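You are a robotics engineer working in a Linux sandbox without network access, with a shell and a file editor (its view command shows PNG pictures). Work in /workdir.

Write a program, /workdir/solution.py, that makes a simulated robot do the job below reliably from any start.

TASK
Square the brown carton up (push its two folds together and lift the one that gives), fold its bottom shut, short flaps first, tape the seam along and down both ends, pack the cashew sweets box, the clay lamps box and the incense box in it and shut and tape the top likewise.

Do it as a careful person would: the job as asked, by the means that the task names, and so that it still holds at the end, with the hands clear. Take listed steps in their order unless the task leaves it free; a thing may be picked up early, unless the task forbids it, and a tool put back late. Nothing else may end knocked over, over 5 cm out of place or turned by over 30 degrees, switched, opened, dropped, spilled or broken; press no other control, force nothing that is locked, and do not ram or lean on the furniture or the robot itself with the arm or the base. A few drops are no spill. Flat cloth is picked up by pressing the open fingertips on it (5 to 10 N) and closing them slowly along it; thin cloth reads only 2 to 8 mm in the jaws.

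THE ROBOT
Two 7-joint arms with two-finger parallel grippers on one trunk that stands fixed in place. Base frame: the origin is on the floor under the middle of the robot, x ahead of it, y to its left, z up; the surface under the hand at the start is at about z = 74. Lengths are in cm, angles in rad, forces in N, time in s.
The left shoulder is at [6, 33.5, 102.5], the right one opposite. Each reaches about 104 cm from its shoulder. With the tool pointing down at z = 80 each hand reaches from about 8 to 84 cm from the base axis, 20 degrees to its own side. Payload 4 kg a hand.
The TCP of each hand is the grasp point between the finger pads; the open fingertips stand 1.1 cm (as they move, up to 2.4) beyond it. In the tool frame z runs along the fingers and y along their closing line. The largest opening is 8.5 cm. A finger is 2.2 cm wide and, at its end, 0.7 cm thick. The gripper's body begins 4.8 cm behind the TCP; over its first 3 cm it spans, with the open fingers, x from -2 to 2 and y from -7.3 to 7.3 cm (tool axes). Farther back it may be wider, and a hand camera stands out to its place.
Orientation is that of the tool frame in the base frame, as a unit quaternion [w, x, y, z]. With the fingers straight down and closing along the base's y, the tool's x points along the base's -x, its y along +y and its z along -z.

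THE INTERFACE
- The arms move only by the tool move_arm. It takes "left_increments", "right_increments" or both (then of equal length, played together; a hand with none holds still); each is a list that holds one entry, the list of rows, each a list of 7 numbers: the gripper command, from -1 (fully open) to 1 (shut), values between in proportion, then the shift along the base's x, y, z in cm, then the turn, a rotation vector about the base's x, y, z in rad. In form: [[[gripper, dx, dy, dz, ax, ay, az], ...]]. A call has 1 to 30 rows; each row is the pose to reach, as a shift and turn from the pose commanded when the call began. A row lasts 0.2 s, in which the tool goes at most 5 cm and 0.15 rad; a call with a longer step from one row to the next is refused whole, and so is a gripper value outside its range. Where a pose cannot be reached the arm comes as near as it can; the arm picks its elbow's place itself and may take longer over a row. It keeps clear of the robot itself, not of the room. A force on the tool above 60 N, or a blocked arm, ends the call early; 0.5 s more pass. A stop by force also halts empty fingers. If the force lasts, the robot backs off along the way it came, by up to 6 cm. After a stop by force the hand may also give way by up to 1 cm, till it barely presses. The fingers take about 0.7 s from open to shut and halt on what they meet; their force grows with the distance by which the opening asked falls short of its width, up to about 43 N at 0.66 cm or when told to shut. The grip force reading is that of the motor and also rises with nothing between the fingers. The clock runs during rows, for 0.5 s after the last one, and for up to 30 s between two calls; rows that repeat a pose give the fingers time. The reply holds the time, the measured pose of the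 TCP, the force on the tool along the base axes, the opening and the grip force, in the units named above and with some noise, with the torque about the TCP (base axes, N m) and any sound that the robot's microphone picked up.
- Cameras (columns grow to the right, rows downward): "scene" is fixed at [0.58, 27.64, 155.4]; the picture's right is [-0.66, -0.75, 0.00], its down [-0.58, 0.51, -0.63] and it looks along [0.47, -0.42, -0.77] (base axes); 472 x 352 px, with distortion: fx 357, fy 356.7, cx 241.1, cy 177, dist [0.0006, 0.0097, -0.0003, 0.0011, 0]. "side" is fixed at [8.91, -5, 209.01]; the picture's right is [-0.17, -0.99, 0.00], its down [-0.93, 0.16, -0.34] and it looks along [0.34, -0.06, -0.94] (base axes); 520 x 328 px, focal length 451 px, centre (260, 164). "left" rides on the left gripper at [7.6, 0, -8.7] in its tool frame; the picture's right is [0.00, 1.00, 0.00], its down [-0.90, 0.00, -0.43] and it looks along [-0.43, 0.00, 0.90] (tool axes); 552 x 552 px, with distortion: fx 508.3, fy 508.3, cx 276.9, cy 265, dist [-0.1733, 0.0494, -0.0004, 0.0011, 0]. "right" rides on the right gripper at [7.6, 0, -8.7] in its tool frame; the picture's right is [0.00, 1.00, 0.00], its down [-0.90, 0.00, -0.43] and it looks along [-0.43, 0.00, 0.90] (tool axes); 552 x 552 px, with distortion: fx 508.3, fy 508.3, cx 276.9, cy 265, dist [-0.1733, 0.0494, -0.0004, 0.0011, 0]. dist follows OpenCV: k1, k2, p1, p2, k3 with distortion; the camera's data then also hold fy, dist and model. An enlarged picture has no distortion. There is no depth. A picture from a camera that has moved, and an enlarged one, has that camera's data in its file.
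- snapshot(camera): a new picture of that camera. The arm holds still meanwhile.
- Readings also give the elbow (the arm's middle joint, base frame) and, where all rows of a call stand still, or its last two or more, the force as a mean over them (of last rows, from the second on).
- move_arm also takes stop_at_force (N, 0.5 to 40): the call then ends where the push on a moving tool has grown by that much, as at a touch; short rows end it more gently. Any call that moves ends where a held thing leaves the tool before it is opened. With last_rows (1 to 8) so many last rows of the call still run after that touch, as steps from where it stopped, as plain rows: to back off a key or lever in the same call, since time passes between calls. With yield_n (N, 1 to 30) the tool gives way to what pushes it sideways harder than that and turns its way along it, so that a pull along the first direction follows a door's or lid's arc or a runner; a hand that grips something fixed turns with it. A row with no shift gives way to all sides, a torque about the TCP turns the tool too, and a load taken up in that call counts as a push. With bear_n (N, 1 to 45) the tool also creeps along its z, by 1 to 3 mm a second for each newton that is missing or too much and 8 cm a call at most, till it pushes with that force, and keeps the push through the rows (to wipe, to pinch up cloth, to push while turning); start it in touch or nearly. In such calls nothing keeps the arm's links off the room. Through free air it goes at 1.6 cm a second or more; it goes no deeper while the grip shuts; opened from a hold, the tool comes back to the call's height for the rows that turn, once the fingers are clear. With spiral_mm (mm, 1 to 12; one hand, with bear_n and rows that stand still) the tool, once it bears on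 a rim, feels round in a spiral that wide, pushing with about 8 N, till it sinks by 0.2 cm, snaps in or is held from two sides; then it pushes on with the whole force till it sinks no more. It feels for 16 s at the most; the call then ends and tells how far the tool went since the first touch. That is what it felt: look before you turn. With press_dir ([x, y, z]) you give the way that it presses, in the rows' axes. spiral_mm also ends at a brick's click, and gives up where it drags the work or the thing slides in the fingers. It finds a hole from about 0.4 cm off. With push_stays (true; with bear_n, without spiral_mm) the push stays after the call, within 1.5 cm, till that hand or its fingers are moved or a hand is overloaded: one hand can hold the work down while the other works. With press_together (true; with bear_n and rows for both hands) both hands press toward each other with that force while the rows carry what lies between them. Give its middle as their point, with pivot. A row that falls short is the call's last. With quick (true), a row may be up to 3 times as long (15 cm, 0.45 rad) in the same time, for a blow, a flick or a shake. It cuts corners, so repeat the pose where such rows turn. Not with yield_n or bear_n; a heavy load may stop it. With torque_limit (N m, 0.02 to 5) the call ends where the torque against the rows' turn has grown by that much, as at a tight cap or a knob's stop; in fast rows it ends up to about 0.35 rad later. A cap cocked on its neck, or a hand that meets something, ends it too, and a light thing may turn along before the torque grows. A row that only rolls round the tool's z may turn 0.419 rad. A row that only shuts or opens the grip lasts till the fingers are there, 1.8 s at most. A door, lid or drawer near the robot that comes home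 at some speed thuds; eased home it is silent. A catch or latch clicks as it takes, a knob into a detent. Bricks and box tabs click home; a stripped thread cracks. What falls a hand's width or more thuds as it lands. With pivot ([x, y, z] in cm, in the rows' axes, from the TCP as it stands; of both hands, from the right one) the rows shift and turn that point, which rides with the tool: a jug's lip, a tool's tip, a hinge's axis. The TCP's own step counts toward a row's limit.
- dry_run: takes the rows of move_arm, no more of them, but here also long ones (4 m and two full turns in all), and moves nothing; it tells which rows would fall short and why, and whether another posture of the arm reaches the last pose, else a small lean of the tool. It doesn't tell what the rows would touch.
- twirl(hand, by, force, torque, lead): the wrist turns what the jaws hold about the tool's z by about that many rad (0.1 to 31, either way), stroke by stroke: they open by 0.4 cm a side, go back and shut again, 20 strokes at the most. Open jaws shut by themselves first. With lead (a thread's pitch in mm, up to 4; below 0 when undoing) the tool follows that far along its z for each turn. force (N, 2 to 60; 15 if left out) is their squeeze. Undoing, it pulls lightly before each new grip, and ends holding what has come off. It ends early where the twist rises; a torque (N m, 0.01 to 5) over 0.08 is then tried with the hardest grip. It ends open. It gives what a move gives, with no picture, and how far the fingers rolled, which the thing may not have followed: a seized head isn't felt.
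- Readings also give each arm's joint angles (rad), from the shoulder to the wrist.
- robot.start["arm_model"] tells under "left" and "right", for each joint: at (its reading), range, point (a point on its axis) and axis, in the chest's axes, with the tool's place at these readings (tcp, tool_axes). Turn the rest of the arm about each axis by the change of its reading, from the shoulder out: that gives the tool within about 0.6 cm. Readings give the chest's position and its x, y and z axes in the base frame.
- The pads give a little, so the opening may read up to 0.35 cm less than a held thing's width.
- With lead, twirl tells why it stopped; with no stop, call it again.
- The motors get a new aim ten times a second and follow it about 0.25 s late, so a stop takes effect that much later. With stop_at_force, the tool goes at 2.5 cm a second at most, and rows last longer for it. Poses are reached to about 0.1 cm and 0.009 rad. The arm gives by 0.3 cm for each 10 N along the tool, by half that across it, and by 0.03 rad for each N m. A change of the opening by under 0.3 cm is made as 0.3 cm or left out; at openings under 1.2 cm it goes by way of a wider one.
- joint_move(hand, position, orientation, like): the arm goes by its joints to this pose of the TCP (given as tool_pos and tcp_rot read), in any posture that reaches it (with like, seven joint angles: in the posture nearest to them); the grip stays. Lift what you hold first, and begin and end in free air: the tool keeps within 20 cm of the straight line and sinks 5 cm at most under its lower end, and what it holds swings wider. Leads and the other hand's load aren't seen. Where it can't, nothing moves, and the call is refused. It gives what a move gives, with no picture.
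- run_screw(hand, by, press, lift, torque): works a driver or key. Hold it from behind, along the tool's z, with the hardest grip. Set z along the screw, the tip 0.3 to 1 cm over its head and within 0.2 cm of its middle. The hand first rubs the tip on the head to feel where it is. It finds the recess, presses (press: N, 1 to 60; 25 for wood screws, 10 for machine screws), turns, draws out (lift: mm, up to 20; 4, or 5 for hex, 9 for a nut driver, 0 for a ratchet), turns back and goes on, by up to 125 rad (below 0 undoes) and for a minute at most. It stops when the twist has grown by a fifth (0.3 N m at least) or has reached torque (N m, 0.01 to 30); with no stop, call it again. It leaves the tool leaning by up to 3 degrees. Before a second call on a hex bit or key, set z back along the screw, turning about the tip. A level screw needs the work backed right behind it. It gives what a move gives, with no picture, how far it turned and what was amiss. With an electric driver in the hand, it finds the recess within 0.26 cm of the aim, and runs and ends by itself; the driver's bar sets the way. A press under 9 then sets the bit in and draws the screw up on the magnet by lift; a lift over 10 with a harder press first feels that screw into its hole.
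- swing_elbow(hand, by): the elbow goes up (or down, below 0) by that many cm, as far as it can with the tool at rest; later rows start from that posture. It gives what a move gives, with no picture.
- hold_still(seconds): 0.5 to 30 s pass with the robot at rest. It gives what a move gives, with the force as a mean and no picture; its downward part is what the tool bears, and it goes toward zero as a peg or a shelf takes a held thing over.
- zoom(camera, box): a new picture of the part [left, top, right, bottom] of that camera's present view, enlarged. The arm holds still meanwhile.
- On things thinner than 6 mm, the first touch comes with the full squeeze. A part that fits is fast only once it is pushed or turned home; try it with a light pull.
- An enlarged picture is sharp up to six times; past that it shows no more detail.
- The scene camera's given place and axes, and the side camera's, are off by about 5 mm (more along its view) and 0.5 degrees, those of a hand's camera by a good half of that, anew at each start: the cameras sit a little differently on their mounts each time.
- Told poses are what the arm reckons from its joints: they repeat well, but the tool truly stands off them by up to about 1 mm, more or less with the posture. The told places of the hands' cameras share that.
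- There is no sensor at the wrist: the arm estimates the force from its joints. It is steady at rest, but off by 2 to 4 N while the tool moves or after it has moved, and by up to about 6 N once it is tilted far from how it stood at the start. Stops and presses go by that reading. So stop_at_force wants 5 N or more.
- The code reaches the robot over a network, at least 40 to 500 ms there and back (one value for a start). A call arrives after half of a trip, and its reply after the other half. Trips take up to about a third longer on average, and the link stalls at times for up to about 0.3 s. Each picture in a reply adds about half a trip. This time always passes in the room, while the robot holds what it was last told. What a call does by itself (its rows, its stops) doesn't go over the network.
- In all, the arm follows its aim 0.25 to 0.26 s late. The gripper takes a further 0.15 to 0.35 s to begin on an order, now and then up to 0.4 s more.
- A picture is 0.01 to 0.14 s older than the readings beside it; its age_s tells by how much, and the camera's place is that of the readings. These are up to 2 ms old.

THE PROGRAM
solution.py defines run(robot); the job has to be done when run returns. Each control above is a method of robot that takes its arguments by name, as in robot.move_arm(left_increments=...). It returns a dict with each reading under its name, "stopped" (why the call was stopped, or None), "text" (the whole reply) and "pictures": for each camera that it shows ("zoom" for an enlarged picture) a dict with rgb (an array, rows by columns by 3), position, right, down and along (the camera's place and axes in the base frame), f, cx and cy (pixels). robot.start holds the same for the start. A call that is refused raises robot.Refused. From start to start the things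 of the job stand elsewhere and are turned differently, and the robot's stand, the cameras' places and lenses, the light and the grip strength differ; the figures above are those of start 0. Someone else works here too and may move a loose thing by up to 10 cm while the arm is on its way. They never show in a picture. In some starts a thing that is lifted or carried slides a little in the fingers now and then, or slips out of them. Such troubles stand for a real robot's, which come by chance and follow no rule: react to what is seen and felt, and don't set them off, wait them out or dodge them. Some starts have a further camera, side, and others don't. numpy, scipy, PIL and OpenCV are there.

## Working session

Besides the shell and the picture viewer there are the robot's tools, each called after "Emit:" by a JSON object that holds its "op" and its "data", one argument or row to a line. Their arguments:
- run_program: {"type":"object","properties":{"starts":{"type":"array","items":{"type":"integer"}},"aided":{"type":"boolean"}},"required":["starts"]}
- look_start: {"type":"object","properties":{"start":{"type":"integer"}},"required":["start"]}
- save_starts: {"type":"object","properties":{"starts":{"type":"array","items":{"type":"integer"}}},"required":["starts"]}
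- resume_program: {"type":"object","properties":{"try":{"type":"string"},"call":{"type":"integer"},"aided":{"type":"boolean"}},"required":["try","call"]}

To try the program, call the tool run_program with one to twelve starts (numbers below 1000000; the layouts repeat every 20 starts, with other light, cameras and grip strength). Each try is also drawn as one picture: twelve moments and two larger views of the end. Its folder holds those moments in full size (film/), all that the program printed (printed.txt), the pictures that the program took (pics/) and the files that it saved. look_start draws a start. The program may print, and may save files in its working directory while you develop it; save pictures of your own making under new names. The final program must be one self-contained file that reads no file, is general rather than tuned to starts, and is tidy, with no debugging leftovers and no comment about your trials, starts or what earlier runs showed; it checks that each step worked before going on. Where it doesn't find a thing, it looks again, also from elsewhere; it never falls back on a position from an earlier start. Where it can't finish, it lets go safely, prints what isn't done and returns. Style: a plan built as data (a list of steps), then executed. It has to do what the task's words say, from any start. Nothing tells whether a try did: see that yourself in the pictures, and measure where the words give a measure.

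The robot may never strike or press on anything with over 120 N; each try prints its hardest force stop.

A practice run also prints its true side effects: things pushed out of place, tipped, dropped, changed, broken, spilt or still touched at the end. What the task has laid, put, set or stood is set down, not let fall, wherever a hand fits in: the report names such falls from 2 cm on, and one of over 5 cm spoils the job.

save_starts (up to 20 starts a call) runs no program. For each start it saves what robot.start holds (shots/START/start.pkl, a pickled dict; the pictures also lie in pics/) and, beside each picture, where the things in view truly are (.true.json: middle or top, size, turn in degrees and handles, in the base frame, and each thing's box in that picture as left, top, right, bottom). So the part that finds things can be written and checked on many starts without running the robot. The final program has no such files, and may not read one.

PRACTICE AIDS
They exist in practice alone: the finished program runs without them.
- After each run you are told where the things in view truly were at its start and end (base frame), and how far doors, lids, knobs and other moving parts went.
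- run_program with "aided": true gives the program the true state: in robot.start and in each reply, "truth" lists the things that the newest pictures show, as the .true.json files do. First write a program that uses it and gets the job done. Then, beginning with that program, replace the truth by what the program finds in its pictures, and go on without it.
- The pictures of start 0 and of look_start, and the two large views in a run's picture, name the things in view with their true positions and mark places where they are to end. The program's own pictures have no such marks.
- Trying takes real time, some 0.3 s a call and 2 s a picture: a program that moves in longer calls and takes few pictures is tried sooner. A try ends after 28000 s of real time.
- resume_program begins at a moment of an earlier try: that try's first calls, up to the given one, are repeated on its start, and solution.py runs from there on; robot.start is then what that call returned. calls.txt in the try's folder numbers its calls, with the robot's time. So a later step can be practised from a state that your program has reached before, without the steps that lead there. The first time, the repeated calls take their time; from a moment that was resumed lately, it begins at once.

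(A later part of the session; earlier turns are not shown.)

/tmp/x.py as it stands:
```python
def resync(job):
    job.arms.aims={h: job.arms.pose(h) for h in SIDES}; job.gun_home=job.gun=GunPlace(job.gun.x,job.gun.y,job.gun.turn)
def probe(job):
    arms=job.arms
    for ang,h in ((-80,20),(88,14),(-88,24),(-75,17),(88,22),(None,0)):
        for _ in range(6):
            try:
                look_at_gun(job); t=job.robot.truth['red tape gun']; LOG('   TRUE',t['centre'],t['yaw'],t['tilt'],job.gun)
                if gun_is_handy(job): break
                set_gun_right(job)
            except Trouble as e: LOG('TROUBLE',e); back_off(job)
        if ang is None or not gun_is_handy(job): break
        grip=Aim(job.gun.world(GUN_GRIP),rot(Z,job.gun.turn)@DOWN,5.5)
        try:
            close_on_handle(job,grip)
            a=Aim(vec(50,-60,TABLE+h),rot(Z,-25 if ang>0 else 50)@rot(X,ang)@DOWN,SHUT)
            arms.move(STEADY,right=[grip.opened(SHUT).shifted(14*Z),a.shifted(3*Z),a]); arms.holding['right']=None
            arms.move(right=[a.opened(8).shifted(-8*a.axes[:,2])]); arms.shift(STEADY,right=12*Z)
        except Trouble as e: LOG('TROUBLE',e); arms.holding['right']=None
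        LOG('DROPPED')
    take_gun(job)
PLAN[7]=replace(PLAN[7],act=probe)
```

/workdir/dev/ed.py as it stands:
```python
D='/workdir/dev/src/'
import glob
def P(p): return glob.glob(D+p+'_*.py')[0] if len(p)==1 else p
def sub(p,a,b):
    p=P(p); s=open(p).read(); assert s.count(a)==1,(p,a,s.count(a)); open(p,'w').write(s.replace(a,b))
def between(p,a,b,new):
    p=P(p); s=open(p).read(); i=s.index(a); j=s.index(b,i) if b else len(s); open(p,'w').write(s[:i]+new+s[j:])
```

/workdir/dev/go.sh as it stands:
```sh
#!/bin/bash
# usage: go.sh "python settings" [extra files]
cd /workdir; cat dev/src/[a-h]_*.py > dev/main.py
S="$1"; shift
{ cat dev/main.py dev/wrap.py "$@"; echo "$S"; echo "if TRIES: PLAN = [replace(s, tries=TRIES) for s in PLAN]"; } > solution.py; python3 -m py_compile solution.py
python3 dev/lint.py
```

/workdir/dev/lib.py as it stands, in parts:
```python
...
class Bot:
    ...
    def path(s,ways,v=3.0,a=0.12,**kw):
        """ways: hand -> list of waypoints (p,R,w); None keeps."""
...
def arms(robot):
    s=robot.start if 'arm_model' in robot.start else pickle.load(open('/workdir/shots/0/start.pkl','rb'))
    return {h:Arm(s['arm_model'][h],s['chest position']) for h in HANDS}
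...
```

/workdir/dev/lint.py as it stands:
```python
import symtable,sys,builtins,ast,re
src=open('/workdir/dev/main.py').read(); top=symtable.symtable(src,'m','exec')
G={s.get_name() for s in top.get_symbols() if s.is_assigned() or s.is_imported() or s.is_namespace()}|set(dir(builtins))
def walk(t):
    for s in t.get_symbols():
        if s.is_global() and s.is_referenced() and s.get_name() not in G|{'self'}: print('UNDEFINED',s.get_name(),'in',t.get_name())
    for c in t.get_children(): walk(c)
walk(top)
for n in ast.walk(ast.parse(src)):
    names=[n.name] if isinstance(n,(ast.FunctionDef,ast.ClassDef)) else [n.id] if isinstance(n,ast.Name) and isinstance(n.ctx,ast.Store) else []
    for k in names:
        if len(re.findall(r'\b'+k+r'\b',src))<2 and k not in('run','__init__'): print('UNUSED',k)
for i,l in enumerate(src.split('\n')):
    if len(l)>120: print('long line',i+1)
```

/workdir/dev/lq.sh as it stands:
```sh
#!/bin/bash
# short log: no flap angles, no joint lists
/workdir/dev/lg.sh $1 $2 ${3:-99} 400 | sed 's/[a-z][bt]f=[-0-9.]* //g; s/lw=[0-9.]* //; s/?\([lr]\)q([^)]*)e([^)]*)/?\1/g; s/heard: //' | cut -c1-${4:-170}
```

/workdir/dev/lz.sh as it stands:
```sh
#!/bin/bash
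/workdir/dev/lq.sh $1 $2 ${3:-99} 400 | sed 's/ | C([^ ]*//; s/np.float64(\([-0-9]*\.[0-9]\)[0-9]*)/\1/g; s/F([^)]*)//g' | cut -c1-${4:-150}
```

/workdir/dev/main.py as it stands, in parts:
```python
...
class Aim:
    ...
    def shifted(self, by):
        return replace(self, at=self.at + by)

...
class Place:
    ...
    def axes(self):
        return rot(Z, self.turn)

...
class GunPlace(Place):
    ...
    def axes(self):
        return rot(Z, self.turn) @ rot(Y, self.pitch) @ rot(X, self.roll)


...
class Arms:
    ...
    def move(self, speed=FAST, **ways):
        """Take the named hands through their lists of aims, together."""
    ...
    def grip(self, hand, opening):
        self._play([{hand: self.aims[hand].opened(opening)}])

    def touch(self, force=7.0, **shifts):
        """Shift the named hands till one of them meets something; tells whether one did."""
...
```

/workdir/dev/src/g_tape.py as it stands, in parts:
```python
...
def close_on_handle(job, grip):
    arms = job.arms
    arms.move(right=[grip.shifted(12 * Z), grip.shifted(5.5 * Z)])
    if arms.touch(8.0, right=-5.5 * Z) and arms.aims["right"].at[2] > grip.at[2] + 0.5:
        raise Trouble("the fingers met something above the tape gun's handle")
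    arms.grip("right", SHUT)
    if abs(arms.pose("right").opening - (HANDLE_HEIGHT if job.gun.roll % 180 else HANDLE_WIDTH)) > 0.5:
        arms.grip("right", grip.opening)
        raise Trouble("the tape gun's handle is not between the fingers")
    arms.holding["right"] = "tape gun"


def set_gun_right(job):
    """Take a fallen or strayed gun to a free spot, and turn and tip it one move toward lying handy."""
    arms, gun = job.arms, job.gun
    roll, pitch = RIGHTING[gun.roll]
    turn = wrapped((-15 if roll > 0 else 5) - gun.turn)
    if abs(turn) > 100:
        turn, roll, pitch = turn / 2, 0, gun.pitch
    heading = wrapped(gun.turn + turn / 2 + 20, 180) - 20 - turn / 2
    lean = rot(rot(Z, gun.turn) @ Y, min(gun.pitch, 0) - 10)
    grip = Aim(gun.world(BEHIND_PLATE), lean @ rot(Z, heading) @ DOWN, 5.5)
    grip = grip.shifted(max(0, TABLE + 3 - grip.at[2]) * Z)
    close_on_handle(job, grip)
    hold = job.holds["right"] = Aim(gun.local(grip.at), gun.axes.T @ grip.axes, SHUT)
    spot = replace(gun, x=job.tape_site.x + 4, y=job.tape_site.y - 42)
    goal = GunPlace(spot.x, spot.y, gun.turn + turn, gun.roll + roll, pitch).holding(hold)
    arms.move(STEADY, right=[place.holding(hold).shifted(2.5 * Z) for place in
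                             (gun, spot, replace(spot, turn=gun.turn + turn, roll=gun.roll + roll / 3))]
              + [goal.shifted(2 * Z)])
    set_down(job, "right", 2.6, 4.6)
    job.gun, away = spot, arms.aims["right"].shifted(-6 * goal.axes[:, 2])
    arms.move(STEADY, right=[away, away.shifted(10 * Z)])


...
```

```bash
cd /workdir/dev; ./lz.sh 049_start2 0 | head -42;  grep -E "fit fallen" ../runs/049_start2/log.txt | awk '$NF>0.4' | cut -c1-100 | head; ls ../runs/049_start2/pics | grep right.png | tr '\n' ' '
```

```text
== 7 take the tape gun for the bottom
120 310s travel:516 R(54.0,-56.4,100.9)w8.5 ?r
   seen find_gun False 
122 311s travel:516 R(44.9,-55.0,118.8)w8.5
   seen find_gun False 
124 315s travel:516 R(60.4,-22.5,112.3)w8.5
125 316s elbow:556 R(60.5,-22.5,112.3)w8.5 e(21,-33,142)
126 317s travel:516 R(62.4,-18.4,111.4)w8.5
   seen find_gun True (70.2,-34.0,-36.5)180,0 err(-0.26,-0.30,-2.5)
128 320s travel:516 R(70.6,-33.3,100.9)w8.5
   seen find_gun True (70.5,-33.8,-34.9)180,0 err(0.07,-0.08,0.1)
   TRUE [70.4, -33.7, 76.7] -35.0 176 GunPlace(x=70.4, y=-33.7, turn=-34.9, roll=180, pitch=0)
130 323s close_on_handle:1270 R(66.4,-28.8,82.5)w5.5
131 325s close_on_handle:1271 R(66.4,-28.9,77.0)w5.5
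132 327s close_on_handle:1273 R(66.4,-28.8,77.1)w2.2
   HELD rtg (5.9,1.7,2.1) 132
133 333s set_gun_right:1295 R(45.7,-55.8,82.7)w2.2 ?r
134 336s elbow:556 R(45.8,-55.8,82.7)w2.2 e(21,-63,128) ?r
135 338s set_gun_right:1295 R(45.8,-55.7,82.9)w2.2 ?r
136 339s set_down:900 R(45.7,-55.6,81.2)w2.2 ?r ! row 6 (right): TOUCH
137 341s set_down:902 R(45.8,-55.7,81.2)w4.7 ?r
   MOVED rtg (51.5,-57.4,79.6) (45.6,-57.8,78.8) -7.0 90
138 343s set_gun_right:1300 R(43.1,-60.9,92.3)w4.7 ?r
139 346s travel:516 R(51.3,-59.4,100.9)w8.5
   seen find_gun True (44.9,-60.8,-5.2)270,-21 err(-0.67,-2.97,1.8)
141 348s travel:516 R(44.2,-60.7,100.9)w8.5
   seen find_gun True (45.0,-60.8,-5.0)270,-21 err(-0.60,-2.96,2.0)
   TRUE [45.6, -57.8, 78.8] -7.0 90 GunPlace(x=45.0, y=-60.7, turn=-4.9, roll=270, pitch=-21)
143 350s close_on_handle:1270 R(38.8,-57.1,83.8)w5.5 ?r
144 352s close_on_handle:1271 R(38.8,-57.1,81.2)w5.5 ?r ! row 7 (right): TOUCH
TROUBLE the fingers met something above the tape gun's handle
145 355s back_off:1497 L(50.8,-2.6,117.7)w8.5 R(38.8,-57.2,104.1)w5.5
146 358s travel:516 R(44.4,-60.6,101.0)w8.5
   seen find_gun True (45.1,-60.6,-4.3)270,-21 err(-0.52,-3.01,1.7)
   TRUE [45.6, -57.6, 78.8] -6.0 90 GunPlace(x=45.0, y=-60.6, turn=-4.2, roll=270, pitch=-21)
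148 359s close_on_handle:1270 R(39.0,-56.8,83.8)w5.5 ?r
149 362s close_on_handle:1271 R(39.0,-57.0,81.5)w5.6 ?r ! row 7 (right): TOUCH
TROUBLE the fingers met something above the tape gun's handle
150 365s back_off:1497 L(50.8,-2.6,117.7)w8.5 R(39.1,-56.8,103.8)w5.5
151 367s travel:516 R(44.4,-60.4,100.9)w8.5
   seen find_gun True (45.2,-60.7,-3.3)270,-21 err(-0.44,-2.97,1.7)
   TRUE [45.6, -57.7, 78.8] -5.0 90 GunPlace(x=45.1, y=-60.6, turn=-3.3, roll=270, pitch=-21)
      fit fallen (180, 0) [ 71.13 -33.33 331.24] 0.58
      fit fallen (180, 0) [ 70.24 -34.   323.53] 0.64
      fit fallen (180, 0) [ 70.47 -33.78 325.08] 0.78
      fit fallen (90, -7) [ 44.38 -54.67 352.32] 0.61
      fit fallen (270, -21) [ 44.93 -60.77 354.79] 0.75
      fit fallen (270, 48) [ 45.41 -60.93 358.81] 0.48
      fit fallen (90, -7) [ 46.18 -54.83 352.18] 0.48
      fit fallen (270, -21) [ 45.   -60.76 355.  ] 0.63
      fit fallen (90, -7) [ 46.18 -54.66 353.03] 0.50
      fit fallen (270, -21) [ 45.08 -60.61 355.74] 0.61
204_right.png 206_right.png 208_right.png 212_right.png 214_right.png 227_right.png 229_right.png 234_right.png 240_right.png 245_right.png 251_right.png 256_right.png 
```

```bash
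cd /workdir/dev; cat > /tmp/e.py <<'E'
import sys; sys.path.insert(0,'/workdir/dev')
from ed import *
sub('g','''    arms = job.arms
    arms.move(right=[grip.shifted(12 * Z), grip.shifted(5.5 * Z)])
    if arms.touch(8.0, right=-5.5 * Z) and''','''    arms, up = job.arms, -grip.axes[:, 2] if job.gun.roll else Z
    arms.move(right=[grip.shifted(12 * up), grip.shifted(5.5 * up)])
    if arms.touch(8.0, right=-5.5 * up) and''')
E
python3 /tmp/e.py; ./go.sh "RESUME=('043_start2',119); LAST=8; TRIES=1; HOOK=resync" /tmp/x.py
```

```text
(no output)
```

Emit:
{"op": "resume_program", "data": {
  "try": "046_start2",
  "call": 166,
  "aided": true
}}

```text
start 2: the program ran to its end; ended at 649 s after 184 calls; force stops 0; side effects: none; picture: runs/050_start2/film.png
truly, at the start (base frame, cm): brown carton middle [45.9, -14.9, 74.2], turned -92.0 degrees; cashew sweets box middle [41.8, 14.9, 75.7], turned -55.0 degrees; brown carton inside top [41.5, -14.7, 82.8], turned -92.0 degrees; clay lamps box middle [57.6, 9.3, 75.9], turned -94.0 degrees; incense box middle [73.8, 2.5, 75.2], turned -87.0 degrees; brown carton back top flap middle [54.8, -32.1, 75.2], turned to 0.0 degrees (shut 90.0, open 0.0); brown carton back wall middle [45.4, -31.8, 75.2], turned to 178.0 degrees (shut 90.0, open 0.0); brown carton back bottom flap middle [36.0, -31.6, 75.2], turned to 0.0 degrees (shut 90.0, open 0.0); red tape gun middle [53.9, -55.6, 76.9], turned 10.0 degrees; brown carton front top flap middle [55.3, -15.1, 74.2], turned to 0.0 degrees (shut 90.0, open 0.0); brown carton left top flap middle [55.0, -11.6, 74.9], turned to 0.0 degrees (shut 90.0, open 0.0); brown carton left wall middle [46.0, -11.3, 74.9], turned to 2.0 degrees (shut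 90.0, open 0.0); brown carton front bottom flap middle [36.5, -14.6, 74.2], turned to 0.0 degrees (shut 90.0, open 0.0); brown carton left bottom flap middle [37.0, -11.1, 74.9], turned to 0.0 degrees (shut 90.0, open 0.0)
truly, at the end (base frame, cm): brown carton middle [42.3, -10.6, 87.6], turned -147.0 degrees; cashew sweets box middle [42.3, 22.0, 75.7], turned 0.0 degrees; brown carton inside top [47.0, -17.9, 92.1], turned -147.0 degrees; clay lamps box middle [60.5, 22.0, 75.9], turned 0.0 degrees; incense box middle [69.4, 31.1, 75.2], turned 0.0 degrees; red tape gun middle [63.7, -47.8, 82.7], turned 77.0 degrees; brown carton front bottom flap middle [44.1, -13.4, 95.5], turned to 49.6 degrees (shut 90.0, open 0.0); brown carton left bottom flap middle [53.6, -13.7, 92.5], turned to 87.2 degrees (shut 90.0, open 0.0); brown carton back bottom flap middle [50.0, -22.5, 95.6], turned to 48.4 degrees (shut 90.0, open 0.0); brown carton left wall middle [57.3, -11.3, 87.6], turned to 90.0 degrees (shut 90.0, open 0.0); brown carton back wall middle [51.7, -25.2, 87.6], turned to 90.0 degrees (shut 90.0, open 0.0); brown carton right bottom flap middle [40.4, -22.2, 92.5], turned to 87.3 degrees (shut 90.0, open 0.0); brown carton back top flap middle [51.7, -25.2, 78.3], turned to 0.4 degrees (shut 90.0, open 0.0); brown carton right wall middle [36.8, -24.5, 87.6], turned to 90.0 degrees (shut 90.0, open 0.0); brown carton left top flap middle [57.3, -11.3, 78.7], turned to -0.0 degrees (shut 90.0, open 0.0); brown carton front top flap middle [42.3, -10.6, 78.3], turned to 0.1 degrees (shut 90.0, open 0.0)
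truly, parts that move: brown carton back top flap turns from 90 (shut) to 0 (open) degrees: 0 at the start, 0 to 0.4 on the way, 0.4 at the end; brown carton back wall turns from 90 (shut) to 0 (open) degrees: 178 at the start, 90 to 178 on the way, 90 at the end; brown carton back bottom flap turns from 90 (shut) to 0 (open) degrees: 0 at the start, 0 to 48.4 on the way, 48.4 at the end; brown carton front top flap turns from 90 (shut) to 0 (open) degrees: 0 at the start, 0 to 0.1 on the way, 0.1 at the end; brown carton left top flap turns from 90 (shut) to 0 (open) degrees: 0 at the start, 0 to 0 on the way, -0 at the end; brown carton left wall turns from 90 (shut) to 0 (open) degrees: 2 at the start, 2 to 90 on the way, 90 at the end; brown carton front bottom flap turns from 90 (shut) to 0 (open) degrees: 0 at the start, 0 to 49.6 on the way, 49.6 at the end; brown carton left bottom flap turns from 90 (shut) to 0 (open) degrees: 0 at the start, 0 to 87.2 on the way, 87.2 at the end
take the tape gun for the bottom: the tape gun's handle is not between the fingers
FAILED step 7 take the tape gun for the bottom at call 303, 649.2 s
```

```bash
cd /workdir/dev; ./lz.sh 050_start2 0 | grep -E "TRUE|TROUBLE|DROPPED|leant|False"; ./lz.sh 050_start2 0 | tail -12; ls ../runs/050_start2/pics | grep right.png | tail -3 | tr '\n' ' '
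```

```text
   seen find_gun False 
   seen find_gun False 
   TRUE [70.6, -33.5, 76.8] -35.0 174 GunPlace(x=70.5, y=-33.6, turn=-34.8, roll=180, pitch=0)
   TRUE [47.4, -57.6, 78.9] -2.0 90 GunPlace(x=47.3, y=-60.5, turn=-0.5, roll=270, pitch=-21)
   TRUE [49.2, -61.1, 76.9] -18.0 0 GunPlace(x=49.1, y=-61.0, turn=-17.2, roll=0, pitch=0)
TROUBLE the right hand cannot reach
DROPPED
   seen find_gun False 
   seen find_gun False 
   seen find_gun False 
   seen find_gun False 
   seen find_gun False 
   seen find_gun False 
   seen find_gun False 
   seen find_gun False 
   TRUE [36.2, -50.1, 76.7] 54.0 174 GunPlace(x=36.2, y=-50.1, turn=52.0, roll=180, pitch=0)
   seen find_gun False 
   seen find_gun False 
   TRUE [44.1, -57.6, 78.6] -8.0 90 GunPlace(x=43.7, y=-60.4, turn=-8.0, roll=270, pitch=-21)
   TRUE [49.1, -61.1, 76.9] -19.0 0 GunPlace(x=49.1, y=-61.1, turn=-18.7, roll=0, pitch=0)
DROPPED
   seen find_gun False 
   TRUE [58.7, -71.7, 78.6] -24.0 90 GunPlace(x=59.8, y=-68.9, turn=-24.6, roll=90, pitch=-7)
   TRUE [51.3, -61.1, 76.9] 3.0 0 GunPlace(x=51.3, y=-61.0, turn=3.9, roll=0, pitch=0)
TROUBLE the right hand cannot reach
DROPPED
   seen find_gun False 
   TRUE [64.1, -49.4, 82.7] 66.0 90 GunPlace(x=66.8, y=-50.5, turn=68.2, roll=270, pitch=48)
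TROUBLE the tape gun's handle is not between the fingers
   TRUE [64.0, -49.1, 82.7] 68.0 90 GunPlace(x=66.7, y=-50.1, turn=70.1, roll=270, pitch=48)
TROUBLE the tape gun's handle is not between the fingers
   TRUE [63.9, -48.9, 82.7] 69.0 90 GunPlace(x=66.6, y=-49.9, turn=71.6, roll=270, pitch=48)
TROUBLE the tape gun's handle is not between the fingers
   TRUE [63.9, -48.8, 82.7] 71.0 90 GunPlace(x=66.6, y=-49.7, turn=73.0, roll=270, pitch=48)
TROUBLE the tape gun's handle is not between the fingers
   TRUE [63.8, -48.6, 82.7] 72.0 90 GunPlace(x=66.6, y=-49.4, turn=74.5, roll=270, pitch=48)
TROUBLE the tape gun's handle is not between the fingers
   TRUE [63.8, -48.5, 82.7] 74.0 90 GunPlace(x=66.6, y=-49.2, turn=76.3, roll=270, pitch=48)
TROUBLE the tape gun's handle is not between the fingers
292 631s close_on_handle:1271 R(62.9,-51.2,88.3)w5.5
293 632s close_on_handle:1273 R(62.9,-51.3,88.5)w4.4
294 634s close_on_handle:1275 R(62.9,-51.2,88.3)w5.6
TROUBLE the tape gun's handle is not between the fingers
295 636s back_off:1497 L(50.8,-2.7,117.7)w8.5 R(62.9,-51.2,104.0)w5.6
296 638s travel:516 R(64.4,-47.6,100.8)w8.5
   seen find_gun True (66.7,-48.7,77.7)270,48 err(2.91,-0.79,2.7)
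298 641s close_on_handle:1270 R(62.8,-51.7,93.7)w5.5
299 644s close_on_handle:1271 R(63.0,-50.9,88.4)w5.5
300 645s close_on_handle:1273 R(63.0,-50.9,88.5)w4.3
301 647s close_on_handle:1275 R(63.0,-50.8,88.5)w5.5
302 649s back_off:1497 L(50.8,-2.6,117.7)w8.5 R(63.0,-50.8,103.9)w5.5
380_right.png 388_right.png 395_right.png 
```

View /workdir/runs/050_start2/film.png

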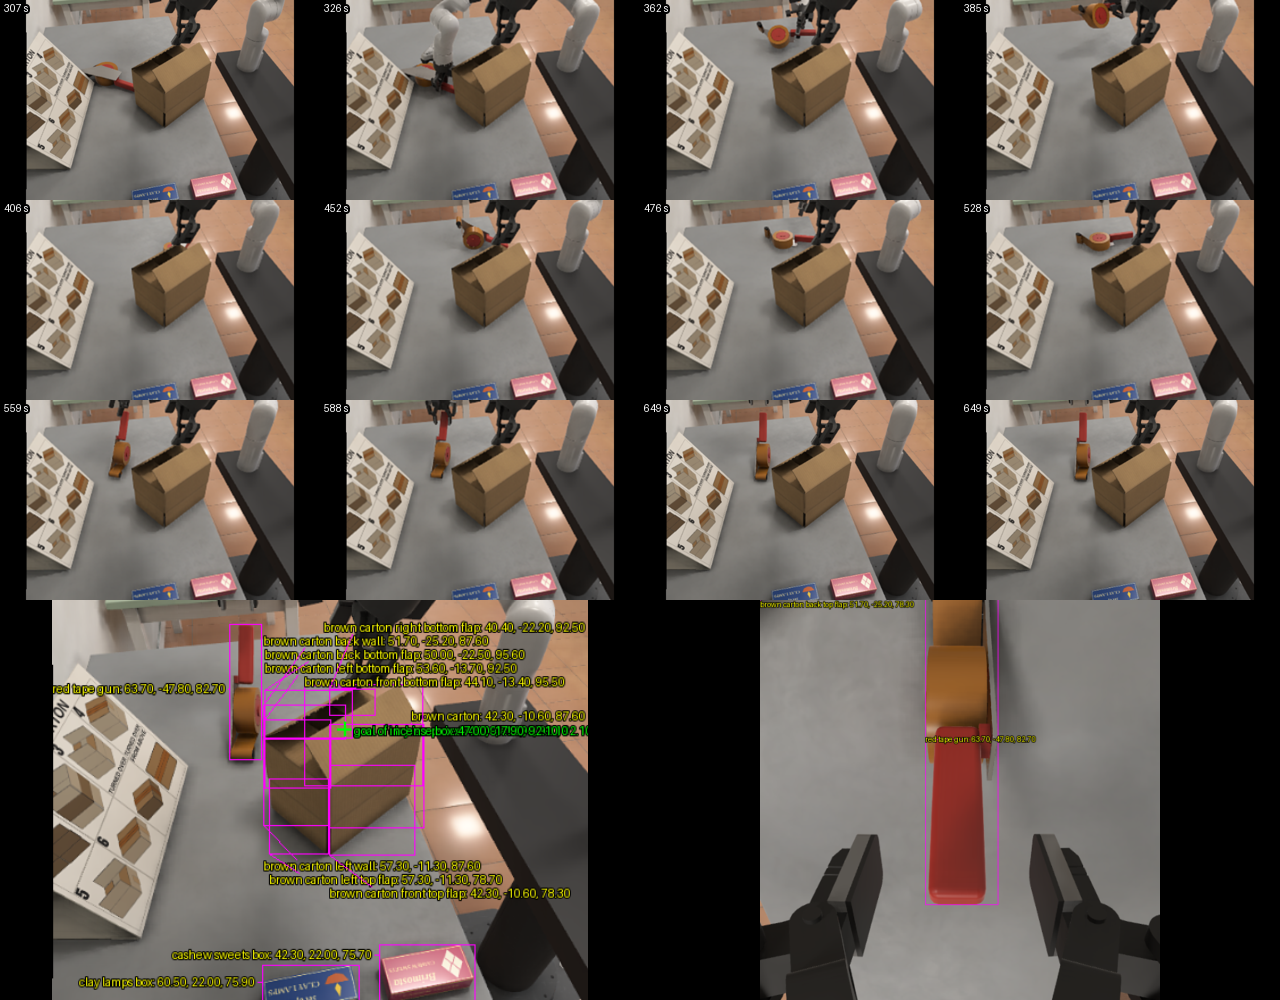

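```bash
cd /workdir/dev; cat > /tmp/e.py <<'E'
import sys; sys.path.insert(0,'/workdir/dev')
from ed import *
sub('g','min(gun.pitch, 0) - 10','min(gun.pitch, 35) - 10')
E
python3 /tmp/e.py; ./go.sh ""; python3 mock.py 2>&1 | tail -30 | cut -c1-200; cat src/f_carton.py
```

```text
8 637s sw11 gun12.0 ca>47,32,0 in>68,20,0 cl>48,22,0 FAIL8 FAIL21
9 642s sw12 gun10.4 ca>61,31,0 in>62,20,0 cl>47,25,-90 FAIL8 FAIL21
10 643s sw12 gun12.2 ca>47,22,0 in>69,20,0 cl>65,30,0 FAIL8 FAIL21
11 647s sw14 gun10.8 ca>44,31,0 in>51,20,0 cl>66,18,-90 FAIL8 FAIL21
12 637s sw16 gun11.8 in>65,26,-90 cl>44,49,0 FAIL8 FAIL21
13 638s sw12 gun10.6 ca>40,41,-90 in>65,23,0 cl>50,27,-90 FAIL8 FAIL21
14 649s sw12 gun8.0 ca>43,31,0 in>60,19,-90 cl>43,42,0 FAIL8 FAIL21
15 629s sw14 gun11.5 ca>41,27,-90 cl>53,42,0 FAIL8 FAIL21
16 642s sw12 gun10.2 ca>42,22,0 in>63,19,-90 cl>48,32,0 FAIL8 FAIL21
17 646s sw15 gun10.8 ca>43,41,0 in>67,26,-90 cl>54,31,0 FAIL8 FAIL21
18 624s sw12 gun10.7 in>69,33,0 cl>60,24,0 FAIL8 FAIL21
19 644s sw11 gun6.8 ca>43,32,0 in>58,19,-90 cl>42,22,0 FAIL8 FAIL21
carton_views:661 LJM-1.00@5x3 RJM-1.00@12x1
see_boxes:730 LJM-1.00@2x1
survey:793 Rj7-0.10@2x1 Lj7-0.10@17x3
set_down:900 Rj7-0.14@2x5
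put_box:913 Lflip-0.11@2x1
tumble:1121 Rj6-0.09@19x3
tumble:1124 Rj6-0.05@5x6
fold_flaps:1176 arms-0.04@15x20
swivel:1208 Rj135-0.27@12x1
close_on_handle:1270 Rj7-0.36@12x6 Rnear-0.01@12x1
close_on_handle:1271 Rj7-0.30@14x9
return_gun:1346 Rj7-0.53@12x11 Rnear-0.01@12x1
return_gun:1349 Rflip-0.47@12x1
tape_seam:1386 Rj6-0.02@16x8
tape_seam:1396 Lflip-0.05@14x3
tape_seam:1402 gun-0.12@19x1
tape_seam:1403 gun-0.04@5x1
tape_seam:1410 Lflip-0.06@14x3
# ---------------------------------------------------------------- the carton

SQUEEZE, PINCH = 18.0, 0.4
OVERFOLD = 131.0      # the walls spring back to square from about here


def flat_site(job):
    return Place(job.site.x, job.site.y + END - FOLD)


def lay_straight(job):
    """Slide the flat carton to the work site under two fingertips."""
    arms = job.arms
    job.see_flat_carton()
    start = job.carton
    goal = replace(flat_site(job), turn=start.turn - np.clip(start.turn, -90, 90))
    spot = 10 * rot(Z, -(start.turn + goal.turn) / 2) @ Y

    def on(place, side, height):
        return Place(*place.world(side * spot)[:2]).aim(height * Z, rot(X, -side * 15) @ DOWN)

    arms.move_both(FAST, lambda side: [on(start, side, 10), on(start, side, 2.2)])
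    for hand in SIDES:
        if not arms.touch(**{hand: -2.5 * Z}):
            raise Trouble("the fingertips do not meet the flat carton")
    heights = {side: arms.pose(hand).tip[2] - TABLE - 7 / DOWN_STIFFNESS for hand, side in SIDES.items()}
    arms.move_both(STEADY / 2, lambda side: [on(place, side, heights[side])
                                             for place in [start, start] + start.way_to(goal) + [goal]])
    arms.move_both(STEADY, lambda side: [on(goal, side, 6)])
    job.carton = goal


def lies_straight(job):
    job.see_flat_carton()
    return job.carton.distance(flat_site(job)) < 1.8 and abs(job.carton.turn) < 4


def square_up(job):
    """Push the two folds together, lift the right one and swing it over past square."""
    arms, flat = job.arms, job.carton
    leftward = flat.axes[:, 1]
    arms.move_both(FAST, lambda side: [flat.aim(vec(0, side * (FOLD + 1.7), height), DOWN) for height in (12, 1.8)])
    for hand in SIDES:
        if not arms.touch(**{hand: -2.6 * Z}) or arms.pose(hand).tip[2] > TABLE + 0.3:
            raise Trouble("the fingertips do not reach the table beside the folds")
    arms.shift(SLOW, left=-0.2 * Z, right=0.3 * Z + leftward)
    for _ in range(6):
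        missing = SQUEEZE + arms.force("right") @ leftward
        if missing < 3:
            break
        arms.shift(CREEP, right=missing / SIDE_STIFFNESS * leftward)
    else:
        raise Trouble("the folds are not between the hands")
    holds = {hand: (flat.local(arms.pose(hand).tip), flat.local(arms.aims[hand].tip)) for hand in SIDES}

    def eased(hand, angle, preload):
        measured, aimed = holds[hand]
        return aimed + np.interp(angle, [24, 40], [0, 1]) * (measured + preload - aimed)

    def pushing(angle):
        """The right fingers lean out at first, since the fold gives to a push on its lower edge."""
        preload = vec(0, np.interp(angle, [90, 115], [0.45, 0.15]), np.interp(angle, [50, 100], [-0.1, -0.45]))
        swing = END_WALL * (rot(X, -angle) - rot(X, -2)) @ -Y
        lean, contact = rot(X, np.interp(angle, [5, 16, 24, 50], [0, 30, 30, 0])), vec(0, 0.7, 0.4)
        return flat.aim(eased("right", angle, preload) + swing + contact - lean @ contact, lean @ DOWN)

    def stopping(angle, away=np.zeros(3)):
        share = np.interp(angle, [32, 76], [0, 1])
        lean = rot(Z, -share * np.interp(flat.x, [38, 48], [25, 0])) @ rot(X, -50 * share)
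        return flat.aim(eased("left", angle, -0.35 * Y) + 0.6 * share * Z + away, lean @ DOWN)

    def swing_up(speed, angles):
        arms.move(speed, left=[stopping(angle) for angle in angles], right=[pushing(angle) for angle in angles])

    swing_up(SLOW, sweep(2, 40, 1.5))
    if not 1 < -arms.force("right") @ leftward < SQUEEZE + 3:
        raise Trouble("the right fold does not give")
    swing_up(STEADY, sweep(40, 100, 4))
    arms.move(left=[stopping(70, 3 * Y + Z), stopping(50, 9 * Y + 10 * Z), stopping(35, 14 * Y + 22 * Z)])
    arms.move(STEADY, right=[pushing(angle) for angle in sweep(100, OVERFOLD, 3)])
    arms.wait(8)
    arms.move(STEADY, right=[pushing(angle).shifted(np.interp(angle, [110, OVERFOLD], [0.8, 0]) * Z)
                             for angle in sweep(OVERFOLD, 70, 4)])
    arms.shift(FAST, right=8 * Z - 3 * leftward)
    job.carton = Place(*flat.world((FOLD - END) * Y)[:2], flat.turn)


def is_square(job):
    job.see_carton((TUBE, UNFOLDED))
    return abs(job.skew) < 8


def clamp(job, hold, leftward):
    """Bring both hands in on two opposite walls; hold(side, gap) gives their aims. Gives the gap reached."""
    arms, gap = job.arms, -0.5
    for _ in range(3):
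        arms.move_both(SLOW, lambda side: [hold(side, gap)])
        if abs(arms.squeeze(leftward) - 10) < 3:
            return gap
        gap -= (10 - arms.squeeze(leftward)) / SIDE_STIFFNESS
    raise Trouble("the carton is not between the hands")


def tumble(job, posture, way):
    """Hold the carton by its short walls and roll it a quarter turn, away from the robot or toward it."""
    arms, start = job.arms, job.carton
    back = np.interp(start.x, [38, 51], [-15, -50])
    first = back if way > 0 else back + 90
    offset = 1.3 * X if posture == UPRIGHT else np.zeros(3)

    def hold(side, gap, height=job.posture.waist, angle=0.0, pitch=None):
        share, pitch = angle / 90, pitch or first + way * angle
        place = Place(*((1 - share) * vec(start.x, start.y, start.turn) + share * vec(job.site.x, job.site.y, 0)))
        tip = rot(Y, way * angle) @ offset + vec(0, side * (END + 0.7 + gap), height)
        return place.aim(tip, rot(Y, pitch) @ outward(side, 55), 4.0)

    arms.move_both(FAST, lambda side: [hold(side, 6, 26, 0, 10), hold(side, 2)])
    gap = clamp(job, hold, start.axes[:, 1])
    high = np.hypot(TUBE.depth, TUBE.waist) + 1.2
    arms.move_both(STEADY, lambda side: [hold(side, gap, high, angle) for angle in [0, *sweep(0, 90, 6)]]
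                   + [hold(side, gap, posture.waist + 1.0, 90)])
    arms.touch(5.0, left=-1.8 * Z, right=-1.8 * Z)
    arms.shift(SLOW, left=2 * Y, right=-2 * Y)
    arms.move_both(FAST, lambda side: [hold(side, 6, 26, 90, 10)])
    job.carton = job.site


def rests(job, state):
    job.see_carton(state)
    return (job.posture, job.flaps) == state and job.carton.distance(job.site) < 6 and abs(job.carton.turn) < 12


def press_down(job, aim, force):
    """Bring the left fingertips down on the carton's top and bear on it."""
    arms = job.arms
    arms.move(SLOW, left=[aim.shifted(-0.3 * Z)])
    for _ in range(6):
        missing = force - arms.force("left")[2]
        if abs(missing) < 4:
            return
        arms.shift(CREEP, left=-missing / DOWN_STIFFNESS * Z)
    raise Trouble("the left hand finds no top to bear on")


def fold_flaps(job):
    """Fold both short flaps, keep them down with the left hand, then fold and crease the long ones."""
    arms, carton = job.arms, job.carton

    def on_flap(out, fold, radius, off):
        along, face = flap_axes(out, fold)
        return job.posture.waist * Z + hinge(out) + radius * along + off * face

    def straddling(fold, radius=6.0, away=np.zeros(3)):
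        tip = on_flap(Y, fold, radius, 0.3) + vec(-1.5, -OPEN / 2, 0) + away
        return carton.aim(tip, rot(Y, -13) @ DOWN, OPEN)

    def pushing(side, out, fold, away=np.zeros(3)):
        axes = outward(side, 32)
        off = CARD / 2 + abs(flap_axes(out, fold)[1] @ axes[:, :2]) @ (0.95, 0.7)
        tip = on_flap(out, fold, 6.5, off) + (3.5 * side - 5.5) * Y if out[0] else on_flap(out, fold, 5.5, off)
        return carton.aim(tip + away, axes)

    def pinching(fold, opening, back=0.0):
        """A push on one long flap alone would shift the carton, so the first is turned by its edge."""
        axes = rot(Y, -fold) @ outward(-1, 72)
        return carton.aim(on_flap(X, fold, 5.4, 0) - (END - 3.4) * Y - back * axes[:, 2], axes, opening)

    edge = END - OPEN / 2
    arms.move(left=[straddling(0, away=3 * Y + 8 * Z), straddling(0, away=2 * Y)],
              right=[pushing(-1, -Y, 0, 8 * Z - 5 * Y), pushing(-1, -Y, 0, -2 * Y)])
    folds = [0, *sweep(0, 88, 7)]
    arms.move(STEADY, left=[straddling(fold) for fold in folds] + [straddling(88), straddling(88, edge)],
              right=[pushing(-1, -Y, fold) for fold in folds + [100]])
    arms.move(SLOW, left=[straddling(95, edge)])
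    arms.move(right=[pushing(-1, -Y, 100, 6 * Z - 9 * Y), pinching(0, 4, 7), pinching(0, 4)])
    arms.grip("right", PINCH)
    arms.move(STEADY, right=[pinching(fold, PINCH) for fold in sweep(0, 68, 4)])
    arms.move(STEADY, left=[straddling(95, edge, vec(-1.5, 0, 6))])
    arms.move(left=[straddling(95, edge, vec(-2, 0, 12)), pushing(1, -X, 0, 6 * Z - 2 * X), pushing(1, -X, 0, -2 * X)])
    arms.move(STEADY, left=[pushing(1, -X, fold) for fold in [0, *sweep(0, 88, 6)]])
    press_down(job, pushing(1, -X, 90), 14)
    arms.move(STEADY, right=[pinching(fold, 2) for fold in sweep(68, 35)] + [pinching(35, 2, 6)])
    arms.move(right=[pushing(-1, X, 20, vec(2, -6, 2)), pushing(-1, X, 20, X)])
    arms.move(STEADY, right=[pushing(-1, X, fold) for fold in sweep(20, 92, 6)])
    arms.wait(4)
    arms.move_both(STEADY, lambda side: [pushing(side, -side * X, fold) for fold in sweep(90, 30, 10)]
                   + [pushing(side, -side * X, 30, 5 * Z + side * 3 * Y)])


def flaps_are_folded(job):
    job.see_carton((job.posture, TENTED))
    return min(job.folds) > 30


def swivel(job, to_tape):
    """Hold the carton by its long walls and turn it to the taping site, or back to the work site."""
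    arms, start = job.arms, job.carton
    goal = job.tape_site if to_tape else job.site

    def hold(side, gap, lift=0.0, place=start):
        tip = vec(-side * (FLANK + 1.15 + gap), 0, job.posture.waist + 1.0 + lift)
        return place.aim(tip, rot(Y, -side * 12) @ rot(X, -side * 20) @ DOWN, 6.0)

    arms.move_both(FAST, lambda side: [hold(side, 2.5, 14), hold(side, 2)])
    gap = clamp(job, hold, -start.axes[:, 0])
    arms.move_both(STEADY, lambda side: [hold(side, gap, 0.9, place) for place in [start] + start.way_to(goal)])
    arms.move_both(SLOW, lambda side: [hold(side, gap, 0, goal)] * 2 + [hold(side, 2, 0, goal)])
    arms.move_both(FAST, lambda side: [hold(side, 2.5, 14, goal)])
    job.carton = goal


def is_ready_to_tape(job):
    return flaps_are_folded(job) and job.carton.distance(job.tape_site) < 2.5 \
        and abs(job.carton.turn - job.tape_site.turn) < 5
```

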